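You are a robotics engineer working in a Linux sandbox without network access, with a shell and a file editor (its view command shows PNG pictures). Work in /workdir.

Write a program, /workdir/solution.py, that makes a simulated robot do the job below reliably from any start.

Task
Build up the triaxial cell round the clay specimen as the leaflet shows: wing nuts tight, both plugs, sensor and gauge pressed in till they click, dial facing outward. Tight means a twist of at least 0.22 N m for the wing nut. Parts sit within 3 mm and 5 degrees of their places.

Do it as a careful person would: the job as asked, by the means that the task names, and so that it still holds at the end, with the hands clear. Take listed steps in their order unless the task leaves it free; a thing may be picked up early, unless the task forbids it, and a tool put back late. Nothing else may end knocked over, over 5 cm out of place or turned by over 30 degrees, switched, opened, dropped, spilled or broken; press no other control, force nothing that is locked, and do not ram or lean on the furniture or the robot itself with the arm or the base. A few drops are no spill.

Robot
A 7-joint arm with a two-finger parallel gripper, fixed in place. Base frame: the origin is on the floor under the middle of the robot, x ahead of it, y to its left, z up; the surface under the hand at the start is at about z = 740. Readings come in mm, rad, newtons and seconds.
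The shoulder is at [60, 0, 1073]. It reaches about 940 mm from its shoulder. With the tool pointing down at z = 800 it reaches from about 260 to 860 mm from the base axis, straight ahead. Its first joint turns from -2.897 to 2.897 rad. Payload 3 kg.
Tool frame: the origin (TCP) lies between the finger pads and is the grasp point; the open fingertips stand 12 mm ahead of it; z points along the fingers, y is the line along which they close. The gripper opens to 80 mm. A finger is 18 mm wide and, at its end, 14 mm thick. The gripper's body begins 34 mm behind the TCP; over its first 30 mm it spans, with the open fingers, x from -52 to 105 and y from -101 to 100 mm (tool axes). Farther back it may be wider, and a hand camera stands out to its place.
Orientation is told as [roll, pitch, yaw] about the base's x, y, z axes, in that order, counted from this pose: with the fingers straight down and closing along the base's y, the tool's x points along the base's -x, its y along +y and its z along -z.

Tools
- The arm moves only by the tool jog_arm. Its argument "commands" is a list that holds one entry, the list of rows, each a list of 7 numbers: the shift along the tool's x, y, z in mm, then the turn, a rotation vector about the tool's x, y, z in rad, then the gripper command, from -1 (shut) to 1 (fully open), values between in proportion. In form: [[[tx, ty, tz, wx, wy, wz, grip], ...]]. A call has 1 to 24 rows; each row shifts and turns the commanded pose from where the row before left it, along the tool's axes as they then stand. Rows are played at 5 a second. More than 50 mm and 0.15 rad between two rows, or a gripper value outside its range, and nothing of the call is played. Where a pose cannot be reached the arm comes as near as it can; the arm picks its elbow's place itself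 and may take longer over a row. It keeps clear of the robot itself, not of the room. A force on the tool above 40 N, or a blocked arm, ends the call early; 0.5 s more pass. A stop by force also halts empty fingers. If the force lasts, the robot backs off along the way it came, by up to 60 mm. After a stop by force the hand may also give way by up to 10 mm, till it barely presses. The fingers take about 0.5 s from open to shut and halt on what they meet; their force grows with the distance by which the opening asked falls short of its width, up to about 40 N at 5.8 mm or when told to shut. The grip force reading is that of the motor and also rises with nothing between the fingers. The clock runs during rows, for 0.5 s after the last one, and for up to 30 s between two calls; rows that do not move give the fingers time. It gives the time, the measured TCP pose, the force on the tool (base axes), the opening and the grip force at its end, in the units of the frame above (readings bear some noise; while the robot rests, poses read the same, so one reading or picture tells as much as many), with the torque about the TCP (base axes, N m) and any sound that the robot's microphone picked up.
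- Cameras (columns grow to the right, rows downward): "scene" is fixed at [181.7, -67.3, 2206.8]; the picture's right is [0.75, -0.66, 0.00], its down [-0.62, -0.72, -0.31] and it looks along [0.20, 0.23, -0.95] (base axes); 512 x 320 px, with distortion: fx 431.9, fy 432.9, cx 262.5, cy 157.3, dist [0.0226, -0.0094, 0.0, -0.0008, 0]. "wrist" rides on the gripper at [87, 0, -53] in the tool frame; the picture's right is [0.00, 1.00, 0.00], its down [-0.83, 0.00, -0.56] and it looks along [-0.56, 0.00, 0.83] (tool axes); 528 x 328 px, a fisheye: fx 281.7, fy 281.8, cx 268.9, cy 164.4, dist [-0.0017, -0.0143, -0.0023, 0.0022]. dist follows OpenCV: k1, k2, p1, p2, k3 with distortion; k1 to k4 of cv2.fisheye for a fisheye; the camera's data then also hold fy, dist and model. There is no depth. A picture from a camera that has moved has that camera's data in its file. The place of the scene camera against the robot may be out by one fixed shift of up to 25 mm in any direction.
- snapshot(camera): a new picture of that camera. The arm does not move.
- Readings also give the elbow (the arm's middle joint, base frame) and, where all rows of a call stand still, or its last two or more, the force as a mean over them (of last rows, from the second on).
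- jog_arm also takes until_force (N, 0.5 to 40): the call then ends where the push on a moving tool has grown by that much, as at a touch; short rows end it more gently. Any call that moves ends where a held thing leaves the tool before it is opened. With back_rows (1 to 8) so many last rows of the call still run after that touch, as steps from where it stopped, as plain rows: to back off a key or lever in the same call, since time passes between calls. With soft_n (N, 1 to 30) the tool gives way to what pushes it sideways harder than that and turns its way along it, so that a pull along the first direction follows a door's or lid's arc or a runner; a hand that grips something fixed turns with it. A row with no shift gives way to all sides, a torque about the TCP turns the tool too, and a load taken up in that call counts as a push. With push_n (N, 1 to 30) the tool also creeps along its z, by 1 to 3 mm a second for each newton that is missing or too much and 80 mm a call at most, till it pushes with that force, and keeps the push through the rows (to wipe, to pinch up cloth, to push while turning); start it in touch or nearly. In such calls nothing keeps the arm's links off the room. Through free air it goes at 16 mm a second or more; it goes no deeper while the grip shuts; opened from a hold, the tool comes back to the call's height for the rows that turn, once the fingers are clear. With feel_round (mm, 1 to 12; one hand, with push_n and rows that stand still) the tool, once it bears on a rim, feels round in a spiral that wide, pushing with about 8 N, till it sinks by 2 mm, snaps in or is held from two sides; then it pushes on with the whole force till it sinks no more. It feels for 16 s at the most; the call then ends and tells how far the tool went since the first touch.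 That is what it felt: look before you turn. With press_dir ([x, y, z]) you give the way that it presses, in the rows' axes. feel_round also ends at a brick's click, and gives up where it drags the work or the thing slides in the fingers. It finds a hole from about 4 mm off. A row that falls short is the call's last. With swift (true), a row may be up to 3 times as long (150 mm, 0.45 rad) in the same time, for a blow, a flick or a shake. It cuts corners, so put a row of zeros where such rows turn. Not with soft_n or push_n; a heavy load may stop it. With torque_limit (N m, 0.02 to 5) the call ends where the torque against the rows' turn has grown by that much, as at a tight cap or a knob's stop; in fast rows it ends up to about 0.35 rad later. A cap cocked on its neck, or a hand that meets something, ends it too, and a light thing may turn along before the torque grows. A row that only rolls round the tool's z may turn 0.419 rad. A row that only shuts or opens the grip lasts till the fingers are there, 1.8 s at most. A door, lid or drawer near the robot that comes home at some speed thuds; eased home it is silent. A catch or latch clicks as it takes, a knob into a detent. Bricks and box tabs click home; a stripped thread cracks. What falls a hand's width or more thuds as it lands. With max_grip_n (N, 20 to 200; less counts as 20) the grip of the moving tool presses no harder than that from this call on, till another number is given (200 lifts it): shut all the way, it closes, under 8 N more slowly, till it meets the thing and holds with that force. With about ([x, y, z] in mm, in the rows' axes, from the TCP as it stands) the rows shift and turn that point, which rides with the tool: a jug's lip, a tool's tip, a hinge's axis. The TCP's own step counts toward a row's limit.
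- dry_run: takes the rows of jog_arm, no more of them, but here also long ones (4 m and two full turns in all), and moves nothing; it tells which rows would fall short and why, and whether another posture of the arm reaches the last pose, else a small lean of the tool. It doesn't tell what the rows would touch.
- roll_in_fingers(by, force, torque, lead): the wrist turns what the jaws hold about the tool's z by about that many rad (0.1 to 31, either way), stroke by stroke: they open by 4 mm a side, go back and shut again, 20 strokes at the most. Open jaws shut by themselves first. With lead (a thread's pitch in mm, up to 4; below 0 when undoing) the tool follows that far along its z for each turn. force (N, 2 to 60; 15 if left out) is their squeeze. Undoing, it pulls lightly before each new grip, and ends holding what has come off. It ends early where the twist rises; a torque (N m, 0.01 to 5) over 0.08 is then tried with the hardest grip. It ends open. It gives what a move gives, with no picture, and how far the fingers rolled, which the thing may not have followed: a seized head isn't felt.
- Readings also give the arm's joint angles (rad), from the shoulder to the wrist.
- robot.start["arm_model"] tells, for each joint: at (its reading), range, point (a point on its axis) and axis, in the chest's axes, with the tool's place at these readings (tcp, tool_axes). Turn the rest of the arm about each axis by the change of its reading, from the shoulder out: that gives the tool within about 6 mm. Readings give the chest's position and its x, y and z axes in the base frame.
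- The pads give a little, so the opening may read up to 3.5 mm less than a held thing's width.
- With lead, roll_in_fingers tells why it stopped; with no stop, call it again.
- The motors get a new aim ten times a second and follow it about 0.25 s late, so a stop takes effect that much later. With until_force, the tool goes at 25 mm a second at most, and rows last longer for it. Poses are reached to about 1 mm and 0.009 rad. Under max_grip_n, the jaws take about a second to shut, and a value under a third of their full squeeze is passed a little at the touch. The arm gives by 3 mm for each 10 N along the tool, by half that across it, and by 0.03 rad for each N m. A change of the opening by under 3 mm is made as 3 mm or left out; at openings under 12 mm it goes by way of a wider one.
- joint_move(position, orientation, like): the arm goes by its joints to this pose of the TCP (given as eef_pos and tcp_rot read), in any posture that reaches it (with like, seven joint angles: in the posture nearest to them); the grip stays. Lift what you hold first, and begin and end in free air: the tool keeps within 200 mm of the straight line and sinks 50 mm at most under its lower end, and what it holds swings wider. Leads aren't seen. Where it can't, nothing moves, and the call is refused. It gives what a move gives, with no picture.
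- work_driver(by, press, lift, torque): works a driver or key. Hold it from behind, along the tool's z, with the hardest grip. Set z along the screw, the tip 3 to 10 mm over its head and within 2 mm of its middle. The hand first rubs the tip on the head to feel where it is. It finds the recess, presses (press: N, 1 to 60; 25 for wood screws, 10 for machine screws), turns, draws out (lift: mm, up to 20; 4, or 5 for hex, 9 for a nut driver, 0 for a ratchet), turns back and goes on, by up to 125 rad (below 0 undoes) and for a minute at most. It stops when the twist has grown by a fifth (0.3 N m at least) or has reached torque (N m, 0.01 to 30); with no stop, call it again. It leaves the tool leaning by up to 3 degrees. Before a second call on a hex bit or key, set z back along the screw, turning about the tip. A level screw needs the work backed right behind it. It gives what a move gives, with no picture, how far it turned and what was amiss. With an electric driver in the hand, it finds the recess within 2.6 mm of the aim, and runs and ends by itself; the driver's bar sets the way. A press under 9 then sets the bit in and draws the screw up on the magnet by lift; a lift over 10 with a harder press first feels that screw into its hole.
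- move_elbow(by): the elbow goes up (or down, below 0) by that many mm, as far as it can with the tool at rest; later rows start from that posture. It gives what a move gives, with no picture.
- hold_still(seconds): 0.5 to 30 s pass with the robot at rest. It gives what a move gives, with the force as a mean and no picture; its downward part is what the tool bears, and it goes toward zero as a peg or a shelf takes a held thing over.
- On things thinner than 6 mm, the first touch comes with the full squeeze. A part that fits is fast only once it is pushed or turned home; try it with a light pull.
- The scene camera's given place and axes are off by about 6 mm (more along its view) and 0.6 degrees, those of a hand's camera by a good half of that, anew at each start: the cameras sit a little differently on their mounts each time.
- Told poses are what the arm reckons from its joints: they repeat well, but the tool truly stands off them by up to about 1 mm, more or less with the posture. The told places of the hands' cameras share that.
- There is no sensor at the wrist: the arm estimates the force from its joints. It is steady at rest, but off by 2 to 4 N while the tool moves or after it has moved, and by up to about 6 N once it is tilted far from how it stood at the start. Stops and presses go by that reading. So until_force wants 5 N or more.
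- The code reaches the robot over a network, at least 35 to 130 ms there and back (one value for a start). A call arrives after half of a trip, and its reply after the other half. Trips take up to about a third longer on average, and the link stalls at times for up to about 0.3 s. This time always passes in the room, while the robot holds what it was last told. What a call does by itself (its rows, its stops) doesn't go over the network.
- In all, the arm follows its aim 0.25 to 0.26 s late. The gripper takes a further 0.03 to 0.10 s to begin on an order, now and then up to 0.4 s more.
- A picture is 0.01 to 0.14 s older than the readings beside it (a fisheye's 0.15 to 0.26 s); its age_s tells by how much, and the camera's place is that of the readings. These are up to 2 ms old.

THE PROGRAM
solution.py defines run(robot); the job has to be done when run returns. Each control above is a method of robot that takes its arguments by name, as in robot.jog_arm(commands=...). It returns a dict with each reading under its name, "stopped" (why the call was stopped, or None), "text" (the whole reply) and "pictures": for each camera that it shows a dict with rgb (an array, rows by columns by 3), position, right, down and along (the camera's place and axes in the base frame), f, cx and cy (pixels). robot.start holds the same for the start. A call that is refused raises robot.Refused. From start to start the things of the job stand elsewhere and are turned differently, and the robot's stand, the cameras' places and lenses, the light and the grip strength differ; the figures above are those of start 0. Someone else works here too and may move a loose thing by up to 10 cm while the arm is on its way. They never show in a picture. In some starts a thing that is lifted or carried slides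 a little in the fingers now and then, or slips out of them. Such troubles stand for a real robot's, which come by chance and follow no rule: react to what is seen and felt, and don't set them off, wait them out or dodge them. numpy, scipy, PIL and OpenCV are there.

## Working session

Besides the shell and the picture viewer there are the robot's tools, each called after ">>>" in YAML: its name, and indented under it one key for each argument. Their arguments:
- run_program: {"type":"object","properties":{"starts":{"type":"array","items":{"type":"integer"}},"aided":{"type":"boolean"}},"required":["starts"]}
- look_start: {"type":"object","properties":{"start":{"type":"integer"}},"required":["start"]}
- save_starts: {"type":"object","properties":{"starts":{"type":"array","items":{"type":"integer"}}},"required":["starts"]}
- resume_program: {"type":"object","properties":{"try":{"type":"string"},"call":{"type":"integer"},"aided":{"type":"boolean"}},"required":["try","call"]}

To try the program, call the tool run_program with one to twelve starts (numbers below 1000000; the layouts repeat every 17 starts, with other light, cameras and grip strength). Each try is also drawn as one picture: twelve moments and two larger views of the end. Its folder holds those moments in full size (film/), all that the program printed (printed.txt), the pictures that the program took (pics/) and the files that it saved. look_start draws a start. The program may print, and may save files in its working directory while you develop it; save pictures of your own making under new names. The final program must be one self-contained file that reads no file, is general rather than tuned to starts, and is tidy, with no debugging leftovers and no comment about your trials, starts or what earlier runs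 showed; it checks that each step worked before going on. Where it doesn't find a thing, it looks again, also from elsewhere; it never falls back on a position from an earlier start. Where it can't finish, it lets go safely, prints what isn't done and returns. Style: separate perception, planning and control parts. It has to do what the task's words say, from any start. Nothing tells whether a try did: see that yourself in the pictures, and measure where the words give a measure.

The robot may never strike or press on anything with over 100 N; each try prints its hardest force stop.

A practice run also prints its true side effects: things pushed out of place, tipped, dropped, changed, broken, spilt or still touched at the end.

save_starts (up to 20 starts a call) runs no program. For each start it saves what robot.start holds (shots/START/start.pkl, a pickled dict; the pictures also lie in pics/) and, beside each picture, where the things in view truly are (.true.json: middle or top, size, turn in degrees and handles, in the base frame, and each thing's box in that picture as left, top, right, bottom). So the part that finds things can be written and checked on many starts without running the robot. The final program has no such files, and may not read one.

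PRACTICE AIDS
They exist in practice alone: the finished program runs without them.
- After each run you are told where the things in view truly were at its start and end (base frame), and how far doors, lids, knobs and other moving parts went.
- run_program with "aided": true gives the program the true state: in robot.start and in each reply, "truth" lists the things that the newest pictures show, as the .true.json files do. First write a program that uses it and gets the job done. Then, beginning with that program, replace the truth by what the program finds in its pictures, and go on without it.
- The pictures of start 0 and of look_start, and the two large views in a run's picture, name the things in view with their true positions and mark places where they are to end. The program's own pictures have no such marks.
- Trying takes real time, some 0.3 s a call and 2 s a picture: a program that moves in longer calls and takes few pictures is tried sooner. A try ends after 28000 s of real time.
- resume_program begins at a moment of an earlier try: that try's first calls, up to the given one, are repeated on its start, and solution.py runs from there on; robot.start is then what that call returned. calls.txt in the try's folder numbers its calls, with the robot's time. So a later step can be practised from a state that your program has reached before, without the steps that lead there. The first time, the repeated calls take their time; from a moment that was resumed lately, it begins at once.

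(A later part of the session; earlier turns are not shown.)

```bash
cd /workdir; ls -la src dev; wc -l src/*
```

```text
dev:
total 10984
drwxr-xr-x 2 agent agent    4096 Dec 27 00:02 .
drwxr-xr-x 8 agent agent    4096 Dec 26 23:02 ..
-rw-r--r-- 1 agent agent 1568869 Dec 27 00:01 a.png
-rw-r--r-- 1 agent agent 1721383 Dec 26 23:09 b.png
-rw-r--r-- 1 agent agent    2160 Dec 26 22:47 basic.py
-rw-r--r-- 1 agent agent     193 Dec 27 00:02 both.sh
-rw-r--r-- 1 agent agent     266 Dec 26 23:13 build.py
-rw-r--r-- 1 agent agent 2112545 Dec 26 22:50 c.png
-rw-r--r-- 1 agent agent   23300 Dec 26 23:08 cal007.pkl
-rw-r--r-- 1 agent agent    3345 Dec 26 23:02 cam.py
-rw-r--r-- 1 agent agent    1832 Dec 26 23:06 d1.py
-rw-r--r-- 1 agent agent    1913 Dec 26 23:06 d2.py
-rw-r--r-- 1 agent agent     667 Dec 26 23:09 d3.py
-rw-r--r-- 1 agent agent    3601 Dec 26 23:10 d4.py
-rw-r--r-- 1 agent agent    6635 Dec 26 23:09 dims.py
-rw-r--r-- 1 agent agent    1835 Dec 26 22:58 e1.py
-rw-r--r-- 1 agent agent     318 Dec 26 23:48 e10.py
-rw-r--r-- 1 agent agent    3454 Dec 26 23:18 e2.py
-rw-r--r-- 1 agent agent    1017 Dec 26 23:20 e3.py
-rw-r--r-- 1 agent agent    2182 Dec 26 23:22 e4.py
-rw-r--r-- 1 agent agent    1304 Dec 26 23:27 e5.py
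-rw-r--r-- 1 agent agent    1768 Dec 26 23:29 e6.py
-rw-r--r-- 1 agent agent     716 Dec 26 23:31 e7.py
-rw-r--r-- 1 agent agent    1061 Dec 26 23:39 e8.py
-rw-r--r-- 1 agent agent     304 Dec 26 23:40 e8b.py
-rw-r--r-- 1 agent agent    1315 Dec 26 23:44 e9.py
-rw-r--r-- 1 agent agent    4076 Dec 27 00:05 found51.pkl
-rw-r--r-- 1 agent agent    4076 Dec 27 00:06 found52.pkl
-rw-r--r-- 1 agent agent    4076 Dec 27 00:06 found53.pkl
-rw-r--r-- 1 agent agent    4076 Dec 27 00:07 found54.pkl
-rw-r--r-- 1 agent agent    4076 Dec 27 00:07 found55.pkl
-rw-r--r-- 1 agent agent    4076 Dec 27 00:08 found56.pkl
-rw-r--r-- 1 agent agent    4076 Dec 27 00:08 found57.pkl
-rw-r--r-- 1 agent agent    4076 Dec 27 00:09 found58.pkl
-rw-r--r-- 1 agent agent    4076 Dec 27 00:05 found59.pkl
-rw-r--r-- 1 agent agent    4076 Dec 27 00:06 found60.pkl
-rw-r--r-- 1 agent agent    4076 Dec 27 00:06 found61.pkl
-rw-r--r-- 1 agent agent    4076 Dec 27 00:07 found62.pkl
-rw-r--r-- 1 agent agent    4076 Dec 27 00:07 found63.pkl
-rw-r--r-- 1 agent agent    4076 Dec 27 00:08 found65.pkl
-rw-r--r-- 1 agent agent    4076 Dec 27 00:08 found66.pkl
-rw-r--r-- 1 agent agent    4076 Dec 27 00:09 found67.pkl
-rw-r--r-- 1 agent agent    1974 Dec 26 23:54 lib.py
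-rw-r--r-- 1 agent agent     698 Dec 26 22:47 lst.py
-rw-r--r-- 1 agent agent     747 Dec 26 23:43 lst2.py
-rw-r--r-- 1 agent agent 2284523 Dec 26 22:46 m_a.png
-rw-r--r-- 1 agent agent 2091552 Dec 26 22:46 m_b.png
-rw-r--r-- 1 agent agent     472 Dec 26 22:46 mont.py
-rw-r--r-- 1 agent agent    2140 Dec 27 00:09 o1.txt
-rw-r--r-- 1 agent agent    2080 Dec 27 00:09 o2.txt
-rw-r--r-- 1 agent agent    2995 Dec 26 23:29 poses0.pkl
-rw-r--r-- 1 agent agent    2113 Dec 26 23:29 poses0.py
-rw-r--r-- 1 agent agent     839 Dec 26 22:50 sheet.py
-rw-r--r-- 1 agent agent     835 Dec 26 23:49 v1.py
-rw-r--r-- 1 agent agent    1547 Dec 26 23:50 v2.py
-rw-r--r-- 1 agent agent     894 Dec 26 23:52 v3.py
-rw-r--r-- 1 agent agent    2244 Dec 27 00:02 v4.py
-rw-r--r-- 1 agent agent     690 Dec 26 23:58 v5.py
-rw-r--r-- 1 agent agent     786 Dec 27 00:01 v6.py
-rw-r--r-- 1 agent agent     770 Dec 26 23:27 x.py
-rw-r--r-- 1 agent agent 1207982 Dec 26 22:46 z.png

src:
total 84
drwxr-xr-x 2 agent agent  4096 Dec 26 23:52 .
drwxr-xr-x 8 agent agent  4096 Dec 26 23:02 ..
-rw-r--r-- 1 agent agent   202 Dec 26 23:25 s00_header.py
-rw-r--r-- 1 agent agent 13867 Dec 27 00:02 s10_geometry.py
-rw-r--r-- 1 agent agent  6637 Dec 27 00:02 s20_parts.py
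-rw-r--r-- 1 agent agent  2175 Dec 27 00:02 s25_hand.py
-rw-r--r-- 1 agent agent  7456 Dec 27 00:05 s30_picture.py
-rw-r--r-- 1 agent agent 10083 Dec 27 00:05 s32_fit.py
-rw-r--r-- 1 agent agent  8472 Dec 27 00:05 s34_search.py
-rw-r--r-- 1 agent agent  7886 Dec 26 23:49 s40_arm.py
-rw-r--r-- 1 agent agent  3812 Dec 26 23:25 s60_control.py
   11 src/s00_header.py
  333 src/s10_geometry.py
  138 src/s20_parts.py
   45 src/s25_hand.py
  139 src/s30_picture.py
  182 src/s32_fit.py
  140 src/s34_search.py
  143 src/s40_arm.py
   86 src/s60_control.py
 1217 total
```

```bash
cd /workdir; cat src/s00_header.py src/s10_geometry.py src/s20_parts.py src/s25_hand.py
```

```text
"""Builds up a triaxial cell round a clay specimen, as its leaflet shows."""

import functools
import itertools
import math

import cv2
import numpy as np
from scipy.spatial.transform import Rotation


# ============================================================================
# Geometry: frames and simple solids (mm, rad)
# ============================================================================

X_AXIS, Y_AXIS, UP = np.eye(3)


def unit(v):
    v = np.asarray(v, float)
    return v / (np.linalg.norm(v, axis=-1, keepdims=True) + 1e-12)


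def wrap(angle, period=2 * math.pi):
    return (angle + period / 2) % period - period / 2


def frame(place=(0, 0, 0), axes=None):
    T = np.eye(4)
    T[:3, 3] = place
    if axes is not None:
        T[:3, :3] = axes
    return T


def shift(x=0.0, y=0.0, z=0.0):
    return frame((x, y, z))


def turn(vector):
    return frame(axes=cv2.Rodrigues(np.asarray(vector, float))[0])


def turn_x(angle):
    return turn((angle, 0, 0))


def turn_y(angle):
    return turn((0, angle, 0))


def turn_z(angle):
    return turn((0, 0, angle))


def inverse(T):
    return frame(-T[:3, :3].T @ T[:3, 3], T[:3, :3].T)


def apply(T, points):
    return np.asarray(points, float) @ T[:3, :3].T + T[:3, 3]


def turn_vector(R):
    return Rotation.from_matrix(R[:3, :3]).as_rotvec()


def angle_between(a, b):
    return math.acos(float(np.clip(unit(a) @ unit(b), -1, 1)))


def heading(vector):
    return math.atan2(vector[1], vector[0])


def nudged(T, twist):
    """T shifted by twist[:3] and turned about its own origin by twist[3:], in base axes."""
    return frame(T[:3, 3] + twist[:3], turn(twist[3:])[:3, :3] @ T[:3, :3])


def raised(T, height):
    return shift(z=height) @ T


def between(A, B, share):
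    """The pose that lies this share of the straight way from A to B."""
    rotation = turn_vector(A[:3, :3].T @ B[:3, :3])
    axes = Rotation.from_matrix(A[:3, :3]) * Rotation.from_rotvec(share * rotation)
    return frame(A[:3, 3] + share * (B[:3, 3] - A[:3, 3]), axes.as_matrix())


def gap(A, B):
    """Distance and angle between two poses."""
    return (float(np.linalg.norm(A[:3, 3] - B[:3, 3])),
            float(np.linalg.norm(turn_vector(A[:3, :3].T @ B[:3, :3]))))


def circle(count):
    angles = (np.arange(count) + 0.5) * 2 * math.pi / count
    return np.c_[np.cos(angles), np.sin(angles), np.zeros(count)]


def midpoints(a, b, spacing):
    count = max(1, round(np.linalg.norm(np.subtract(b, a)) / spacing))
    return np.add(a, np.outer((np.arange(count) + 0.5) / count, np.subtract(b, a)))


def slab_span(offset, slope, low, high):
    """Range of t in which low <= offset + t * slope <= high."""
    slope = np.where(np.abs(slope) < 1e-9, 1e-9, slope)
    first, second = (low - offset) / slope, (high - offset) / slope
    return np.minimum(first, second), np.maximum(first, second)


def round_span(origins, rays, radius):
    """Range of t in which |origin + t * ray| <= radius."""
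    a = (rays * rays).sum(-1) + 1e-12
    b = (origins * rays).sum(-1)
    disc = b * b - a * ((origins * origins).sum(-1) - radius ** 2)
    root = np.sqrt(np.maximum(disc, 0))
    return np.where(disc > 0, (-b - root) / a, np.inf), (-b + root) / a


class Rod:
    """A solid cylinder along the z of its frame."""

    def __init__(self, radius, low, high, at=None, paint=None):
        self.radius, self.low, self.high, self.paint = radius, low, high, paint
        self.at = np.eye(4) if at is None else at
        self.into = inverse(self.at)

    def distance(self, points):
        p = apply(self.into, points)
        side = np.hypot(p[..., 0], p[..., 1]) - self.radius
        ends = np.maximum(self.low - p[..., 2], p[..., 2] - self.high)
        return np.hypot(np.maximum(side, 0), np.maximum(ends, 0)) + np.minimum(np.maximum(side, ends), 0)

    def span(self, origins, rays, inset):
        o, d = apply(self.into, origins), rays @ self.at[:3, :3]
        near, far = round_span(o[..., :2], d[..., :2], self.radius - inset)
        enter, leave = slab_span(o[..., 2], d[..., 2], self.low + inset, self.high - inset)
        return np.maximum(near, enter), np.minimum(far, leave)

    def skin(self, spacing):
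        levels = np.linspace(self.low, self.high, 2 + int((self.high - self.low) / spacing))
        rings = [(self.radius, z) for z in levels]
        rings += [(r, z) for r in np.arange(self.radius - spacing, 0, -spacing) for z in (self.low, self.high)]
        return apply(self.at, np.vstack([r * circle(6 + int(6.3 * r / spacing)) + z * UP for r, z in rings]))


class Prism:
    """A convex polygon (counter-clockwise) drawn out along the z of its frame."""

    def __init__(self, corners, low, high, at=None, paint=None):
        self.corners = np.c_[np.asarray(corners, float), np.zeros(len(corners))]
        self.low, self.high, self.paint = low, high, paint
        self.at = np.eye(4) if at is None else at
        self.into = inverse(self.at)
        self.sides = unit(np.cross(np.roll(self.corners, -1, 0) - self.corners, UP))
        self.normals = np.vstack([self.sides, UP, -UP])
        self.offsets = np.r_[(self.sides * self.corners).sum(1), high, -low]

    def distance(self, points):
        return (apply(self.into, points) @ self.normals.T - self.offsets).max(-1)

    def span(self, origins, rays, inset):
        room = self.offsets - inset - apply(self.into, origins) @ self.normals.T
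        slope = rays @ self.at[:3, :3] @ self.normals.T
        t = room / np.where(np.abs(slope) < 1e-9, 1e-9, slope)
        return np.where(slope < -1e-9, t, -np.inf).max(-1), np.where(slope >= -1e-9, t, np.inf).min(-1)

    def skin(self, spacing):
        rim = np.vstack([self.corners] + [midpoints(a, b, spacing) for a, b
                                          in zip(self.corners, np.roll(self.corners, -1, 0))])
        levels = np.linspace(self.low, self.high, 2 + int((self.high - self.low) / spacing))
        low, high = self.corners.min(0), self.corners.max(0)
        grid = np.mgrid[low[0]:high[0]:spacing, low[1]:high[1]:spacing, 0:1].reshape(3, -1).T
        lid = grid[(grid @ self.sides.T <= self.offsets[:-2]).all(1)]
        return apply(self.at, np.vstack([lid + self.low * UP, lid + self.high * UP] + [rim + z * UP for z in levels]))

    def creases(self, spacing):
        rows = []
        for k, (a, b) in enumerate(zip(self.corners, np.roll(self.corners, -1, 0))):
            for z, cap in ((self.low, -UP), (self.high, UP)):
                rows += [(p + z * UP, unit(b - a), self.sides[k], cap, RIDGE) for p in midpoints(a, b, spacing)]
            kind = RIDGE if self.sides[k] @ self.sides[k - 1] < 0.7 else SMOOTH
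            rows += [(p, UP, self.sides[k], self.sides[k - 1], kind)
                     for p in midpoints(a + self.low * UP, a + self.high * UP, spacing)]
        return rows

    def spots(self, spacing):
        """Points on the faces, away from their edges, with the faces' normals."""
        low, high = self.corners.min(0), self.corners.max(0)
        grid = np.mgrid[low[0]:high[0]:spacing, low[1]:high[1]:spacing, 0:1].reshape(3, -1).T
        lid = grid[(grid @ self.sides.T <= self.offsets[:-2] - 1.5).all(1)]
        return [(p + z * UP, normal) for p in lid for z, normal in ((self.low, -UP), (self.high, UP))]

    def solids(self):
        return [self]

    def horizon(self, eye, spacing):
        return []


def block(x, y, z, at=None, paint=None):
    """A box from three (low, high) pairs."""
    return Prism([(x[0], y[0]), (x[1], y[0]), (x[1], y[1]), (x[0], y[1])], z[0], z[1], at, paint)


RIDGE, GROOVE, SMOOTH = range(3)


class Turned:
    """A body of revolution from its (radius, z) profile, with the material on the left."""

    def __init__(self, profile, at=None, paint=None, solid=True):
        self.profile, self.paint, self.solid = np.asarray(profile, float), paint, solid
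        self.at = np.eye(4) if at is None else at
        steps = unit(np.diff(self.profile, axis=0))
        self.normals = np.c_[steps[:, 1], -steps[:, 0]]

    def creases(self, spacing):
        rows = []
        for (radius, z), before, after in zip(self.profile[1:-1], self.normals[:-1], self.normals[1:]):
            kind = RIDGE if before[0] * after[1] - before[1] * after[0] >= 0 else GROOVE
            for out in circle(max(12, round(2 * math.pi * radius / spacing))):
                rows.append((radius * out + z * UP, np.cross(UP, out), before[0] * out + before[1] * UP,
                             after[0] * out + after[1] * UP, kind))
        return rows

    def spots(self, spacing):
        return [(radius * out + z * UP, normal[0] * out + normal[1] * UP)
                for a, b, normal in zip(self.profile, self.profile[1:], self.normals) if np.linalg.norm(b - a) > 3
                for radius, z in midpoints(a, b, spacing) for out in circle(2 + int(6.3 * radius / spacing))]

    def barrels(self):
        return [(a[0], a[1], b[1]) for a, b in zip(self.profile, self.profile[1:]) if a[0] == b[0] and b[1] > a[1]]

    def solids(self):
        return [Rod(r, low, high, self.at, self.paint) for r, low, high in self.barrels()] if self.solid else []

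    def horizon(self, eye, spacing):
        """The lines along which the sight grazes the barrels: (points, direction) in this body's frame."""
        lines, away = [], max(math.hypot(eye[0], eye[1]), 1e-6)
        for radius, low, high in self.barrels():
            if away > radius and high - low > 2.5:
                for side in (-1, 1):
                    angle = heading(eye) + side * math.acos(radius / away)
                    foot = radius * np.array([math.cos(angle), math.sin(angle), 0])
                    points = midpoints(foot + low * UP, foot + high * UP, spacing)
                    lines.append((points, np.tile(UP, (len(points), 1))))
        return lines


class Ball:
    """A sphere round the origin of its frame."""

    def __init__(self, radius, paint=None):
        self.radius, self.paint, self.at = radius, paint, np.eye(4)

    def distance(self, points):
        return np.linalg.norm(points, axis=-1) - self.radius

    def span(self, origins, rays, inset):
        return round_span(origins, rays, self.radius - inset)

    def skin(self, spacing):
        return np.vstack([self.radius * (math.cos(a) * circle(16) + math.sin(a) * UP) for a in np.linspace(-1.5, 1.5, 9)])

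    def creases(self, spacing):
        return []

    def spots(self, spacing):
        return [(point, unit(point)) for point in self.skin(spacing) if point[2] > 0.75 * self.radius]

    def solids(self):
        return [self]

    def horizon(self, eye, spacing):
        """A polished ball vanishes where it mirrors the bench. What shows is the line where it mirrors the horizon."""
        normals = unit(unit(eye) + circle(24))
        return [(self.radius * normals, unit(np.roll(normals, -1, 0) - np.roll(normals, 1, 0)))]


class Mark(Turned):
    """A circle on a face that looks along z: a hole's rim or a painted spot."""

    def __init__(self, radius, z, at=None, paint=None):
        super().__init__([(radius + 0.01, z), (radius, z), (0, z)], at, paint, solid=False)
        self.bulk = Rod(radius + 1, z - 0.5, z + 0.5, at)


class Shape:
    """A rigid thing made of pieces. It tells which edges show from a place and how far points are from it."""

    def __init__(self, pieces, spacing=2.0, hull=None):
        self.pieces, self.spacing = pieces, spacing
        self.solids = [solid for piece in pieces for solid in piece.solids()]
        self.hull = hull or self.solids
        marks = [piece for piece in pieces if isinstance(piece, Mark)]
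        rows = [(apply(piece.at, p), *(np.array([t, a, b]) @ piece.at[:3, :3].T), kind)
                for piece in pieces for p, t, a, b, kind in piece.creases(spacing)]
        self.creases = [np.array(column) for column in zip(*rows)]
        rows = [(apply(piece.at, p), piece.at[:3, :3] @ normal, piece.paint)
                for piece in pieces if piece.paint for p, normal in piece.spots(1.5 * spacing)
                if not any(mark is not piece and mark.bulk.distance(apply(piece.at, p)) < 0 for mark in marks)]
        self.spots = [np.array(column) for column in zip(*rows)]
        self.skin = np.vstack([solid.skin(min(3.0, 1.3 * spacing)) for solid in self.hull])
        self.lumps = [solid.skin(2 * spacing) for solid in self.hull]
        self.middle = (self.skin.min(0) + self.skin.max(0)) / 2
        self.size = float(np.linalg.norm(self.skin - self.middle, axis=1).max())

    def distance(self, points):
        return np.min([solid.distance(points) for solid in self.hull], axis=0)

    def hides(self, points, eye, inset=0.35):
        hidden = np.zeros(len(points), bool)
        for solid in self.solids:
            enter, leave = solid.span(points, eye - points, inset)
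            hidden |= (enter < leave) & (leave > 0) & (enter < 1)
        return hidden

    def outline(self, eye):
        """Points on the edges that show from the eye, and the edges' directions, in the shape's frame."""
        points, tangents = [], []
        if self.creases:
            p, t, first, second, kind = self.creases
            facing = (((eye - p) * first).sum(1) > 0).astype(int) + (((eye - p) * second).sum(1) > 0)
            shows = np.choose(kind, [facing > 0, facing == 2, facing == 1])
            points.append(p[shows])
            tangents.append(t[shows])
        for piece in self.pieces:
            for p, t in piece.horizon(apply(inverse(piece.at), eye), self.spacing):
                points.append(apply(piece.at, p))
                tangents.append(t @ piece.at[:3, :3].T)
        points, tangents = np.vstack(points), np.vstack(tangents)
        shows = ~self.hides(points, eye)
        return points[shows], tangents[shows]

    def coat(self, eye):
        """Painted points that face the eye, and their paints."""
        points, normals, paints = self.spots
        shows = ((unit(eye - points) * normals).sum(1) > 0.45) & ~self.hides(points, eye)
        return points[shows], paints[shows]
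# ============================================================================
# The kit: shapes and sizes. A part's z is up when it is fitted, and 0 is its foot.
# ============================================================================

TABLE_Z = 740.0
PLATE_TOP, BOSS_TOP, PEDESTAL_TOP, ROD_TOP, PORT_TOP = 22.0, 34.0, 50.0, 193.0, 38.0
ROD_PLACES = [(x * 53.03, y * 53.03) for x, y in ((1, 1), (-1, -1), (-1, 1), (1, -1))]
PORT_PLACES = {"red plug": (55.0, -116.0), "gauge": (0.0, -116.0), "sensor": (-55.0, -116.0)}
HEAD_UNDER, HEAD_TOP, BUSH_TOP, VENT_PLACE = 6.0, 18.0, 46.0, (0.0, -37.0)
RING_THICK, DISC_THICK, WALL_HEIGHT = 5.0, 7.0, 145.0
RACK_TOP, RAIL_TOP = 24.0, 17.0
RACK_HOLES = [(-105.0, 6.4), (-55.0, 3.5), (-5.0, 4.5), (55.0, 4.5), (115.0, 4.5)]
ON_ITS_BACK = turn_x(math.pi / 2)
ACROSS = frame(axes=np.array([[0.0, 0.0, 1.0], [1.0, 0.0, 0.0], [0.0, 1.0, 0.0]]))


def drum(radius, low, high, paint, at=None):
    return Turned([(0, low), (radius, low), (radius, high), (0, high)], at, paint)


def knob(radius, low, high, bevel, paint, at=None):
    return Turned([(0, low), (radius, low), (radius, high - bevel), (radius - bevel, high), (0, high)], at, paint)


def tube(inner, outer, height, paint):
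    return Turned([(inner, 0), (outer, 0), (outer, height), (inner, height), (inner, 0), (outer, 0)], None, paint, False)


class Pipe(Rod):
    """The bulk of a tube, for keeping clear of it."""

    def __init__(self, inner, outer, height):
        super().__init__(outer, 0, height)
        self.inner = inner

    def distance(self, points):
        return np.maximum(super().distance(points), self.inner - np.hypot(points[..., 0], points[..., 1]))

    def skin(self, spacing):
        levels = np.linspace(0, self.high, 2 + int(self.high / 12))
        radii = np.linspace(self.inner, self.radius, 2 + int((self.radius - self.inner) / spacing))
        return np.vstack([r * circle(int(6.3 * r / spacing)) + z * UP for r in radii for z in levels])


def base_shape():
    pieces = [Turned([(88, 0), (88, PLATE_TOP - 2), (86, PLATE_TOP), (45, PLATE_TOP), (45, BOSS_TOP - 3), (42, BOSS_TOP),
                      (19, BOSS_TOP), (19, PEDESTAL_TOP - 1), (18, PEDESTAL_TOP), (0, PEDESTAL_TOP)], paint="grey"),
              block((-77.2, 77.2), (-140, -92.5), (0, 22.5), paint="grey")]
    pieces += [Turned([(3.9, PLATE_TOP), (3.9, ROD_TOP - 0.5), (0, ROD_TOP - 0.5)], shift(*place))
               for place in ROD_PLACES]
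    for place, paint in zip(PORT_PLACES.values(), ("red", "black", "blue")):
        at = shift(*place)
        pieces += [Turned([(8.9, 22.5), (8.9, PORT_TOP - 0.3), (0, PORT_TOP - 0.3)], at, "brass"),
                   Mark(3.8, PORT_TOP - 0.3, at), Mark(15.85, 22.5, at, paint)]
    steps = [Rod(86, 0, PLATE_TOP), Rod(42, 0, BOSS_TOP), Rod(18, 0, PEDESTAL_TOP)]
    return Shape(pieces, 3.0, hull=steps + [solid for piece in pieces for solid in piece.solids()])


def head_shape():
    corners = [(x * 54 + 11.8 * math.cos(a), y * 54 + 11.8 * math.sin(a))
               for k, (x, y) in enumerate(((1, 1), (-1, 1), (-1, -1), (1, -1)))
               for a in np.linspace(0, math.pi / 2, 6) + k * math.pi / 2]
    plate = Prism(corners, HEAD_UNDER, HEAD_TOP, paint="blue")
    bush = Turned([(17, HEAD_TOP), (16, HEAD_TOP), (16, BUSH_TOP), (0, BUSH_TOP)], paint="brass")
    holes = [Mark(4.3, HEAD_TOP, shift(*place)) for place in ROD_PLACES]
    holes += [Mark(5.8, BUSH_TOP), Mark(2.95, HEAD_TOP, shift(*VENT_PLACE))]
    return Shape([plate, bush] + holes, 2.5, hull=[plate, Rod(46, 0, HEAD_UNDER)] + bush.solids())


def nut_shape():
    wing = [(8, 1.8), (9.9, 1.8), (22.8, 12.4), (22.5, 21.2), (19.8, 23.8), (12.9, 22.9), (8.1, 12)]
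    wings = [Prism(wing, -2.1, 2.1, turn_z(a) @ ON_ITS_BACK, "grey") for a in (0, math.pi)]
    return Shape([drum(9.5, 0, 12, "grey"), Mark(4.5, 12), Mark(4.5, 0, turn_x(math.pi))] + wings, 1.5)


def hexagon(radius, low, high, paint):
    return Prism([(radius * math.cos(k * math.pi / 3), radius * math.sin(k * math.pi / 3)) for k in range(6)],
                 low, high, paint=paint)


def gauge_shape():
    """The dial looks along -y."""
    case = Turned([(0, -11), (23, -11), (24.9, -9), (24.9, 9), (23, 11), (0, 11)], shift(z=53.6) @ ON_ITS_BACK, "black")
    stem, neck = drum(3.75, 0, 11, "brass"), hexagon(7.6, 11, 30, "brass")
    return Shape([stem, neck, case, Mark(21, 11, case.at, "white")], 1.5, hull=stem.solids() + [neck, Rod(25, -11, 11, case.at)])


def rack_shape():
    return Shape([block((-134.9, 134.9), (-25.9, 25.9), (0, RACK_TOP), paint="wood")]
                 + [Mark(radius, RACK_TOP, shift(x)) for x, radius in RACK_HOLES], 2.5)


def tray_shape():
    rails = [block((x - 3.9, x + 3.9), (-60, 60), (7.6, RAIL_TOP), paint="wood") for x in (25, 85)]
    return Shape([block((-119.9, 119.9), (-61.9, 61.9), (0, 7.6), paint="wood")] + rails, 3.0)


def leaflet_shape():
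    """A card that stands like a tent and faces -y; the origin is the middle of its front foot."""
    sheet = block((-210, 210), (0, 297), (-2, 0), shift(z=3.6) @ turn_x(math.radians(60.3)), "white")
    return Shape([sheet], 6.0, hull=[Prism([(0, 0), (300, 0), (148, 263), (-1, 4)], -210, 210, ACROSS)])


SHAPES = {
    "base": base_shape(),
    "ring": Shape([tube(46.1, 56.9, RING_THICK, "red")], 3.0, hull=[Pipe(46, 57, RING_THICK)]),
    "disc": Shape([drum(19, 0, DISC_THICK, "white")]),
    "specimen": Shape([drum(18.9, 0, 75.8, "wood")]),
    "cap": Shape([drum(18.9, 0, 20, "brass"), Mark(6.9, 20)]),
    "ball": Shape([Ball(7.0, "steel")]),
    "wall": Shape([tube(46.9, 52, WALL_HEIGHT, "glass")], 3.0, hull=[Pipe(47, 52, WALL_HEIGHT)]),
    "head": head_shape(),
    "nut": nut_shape(),
    "ram": Shape([drum(5.6, 0, 61, None), knob(11, 61, 76, 1.6, "grey")], 1.5),
    "vent plug": Shape([drum(2.5, 0, 8, "brass"), knob(7.95, 8, 26, 1.5, "yellow")], 1.2),
    "red plug": Shape([drum(3.75, 0, 11, "brass"), knob(9.5, 11, 37, 2, "red")], 1.5),
    "sensor": Shape([drum(3.75, 0, 11, "brass"), drum(7, 11, 20, None), knob(10.9, 20, 63.5, 2, "blue")], 1.5),
    "gauge": gauge_shape(),
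    "holder": Shape([drum(15.6, 0, 12, "black"), drum(8.9, 12, 16, "black"), Mark(4.4, 16)]),
    "rack": rack_shape(),
    "tray": tray_shape(),
    "leaflet": leaflet_shape(),
}


class Thing:
    """One thing on the bench, with the pose it is believed to have."""

    def __init__(self, kind, pose):
        self.kind, self.shape, self.pose = kind, SHAPES[kind], pose

    @property
    def middle(self):
        return apply(self.pose, self.shape.middle)

    @property
    def upright(self):
        return self.pose[2, 2] > 0.9
# ============================================================================
# The hand: its poses and its bulk, in the tool's frame
# ============================================================================

FINGERS_DOWN = frame(axes=np.diag([-1.0, 1.0, -1.0]))
TIP_AHEAD = 12.2
ALONGSIDE = frame(axes=np.array([[0.0, 1.0, 0.0], [0.0, 0.0, 1.0], [1.0, 0.0, 0.0]]))
FINGER_SOLIDS = [block((-9, 9), (0, 14.3), (-6.3, TIP_AHEAD)),
                 Prism([(7.5, -6), (17.5, -22), (25.5, -22), (14.5, -6)], -10.5, 10.5, ACROSS),
                 block((-10.5, 10.5), (17, 26), (-35, -22))]
FINGER_OUTLINE = [block((-9, 9), (0, 14.3), (-6.3, 9.4))] + FINGER_SOLIDS[1:]
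HAND_SOLIDS = [Prism([(-34, -21), (-34, 21), (-95, 32), (-135, 32), (-135, -32), (-95, -32)], -104, 104, ALONGSIDE),
               block((-53, -25), (-18, 18), (-97, -56)),
               Prism([(-61, 91), (-82, 107), (-118, 30), (-106, 30)], -15, 15, ALONGSIDE),
               Prism([(-50, 97), (-76, 114), (-97, 91), (-97, 70), (-63, 72)], -16, 16, ALONGSIDE),
               block((-37, 37), (-91, 0), (-162, -116)),
               Rod(46, -297, -116)]
WRIST_SOLIDS = [Rod(52, -130, 130, ON_ITS_BACK), block((-88, 0), (-46, 46), (-46, 70))]
FOREARM_SOLIDS = [block((-60, 60), (-125, 125), (-260, 0)), Rod(70, -420, -200)]


def tool_pose(place, yaw, lean=0.0, roll=0.0):
    """Fingers down, the camera on the side away from the heading yaw; lean tips the fingers toward that heading."""
    return frame(place) @ turn_z(yaw) @ turn_x(roll) @ turn_y(-lean) @ FINGERS_DOWN


def pose_of(reading):
    return frame(reading["eef_pos"], Rotation.from_euler("xyz", reading["tcp_rot"]).as_matrix()) @ FINGERS_DOWN


def orientation_of(pose):
    return Rotation.from_matrix((pose @ FINGERS_DOWN)[:3, :3]).as_euler("xyz")


def cloud(solids, spacing):
    return np.vstack([solid.skin(spacing) for solid in solids])


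def finger_points(opening):
    one = FINGER_POINTS + (0, opening / 2, 0)
    return np.vstack([one, one * (1, -1, 1)])


FINGER_POINTS, HAND_POINTS = cloud(FINGER_SOLIDS, 4.5), cloud(HAND_SOLIDS, 12.0)
FOREARM_POINTS, WRIST_POINTS = cloud(FOREARM_SOLIDS, 40.0), cloud(WRIST_SOLIDS, 25.0)
```

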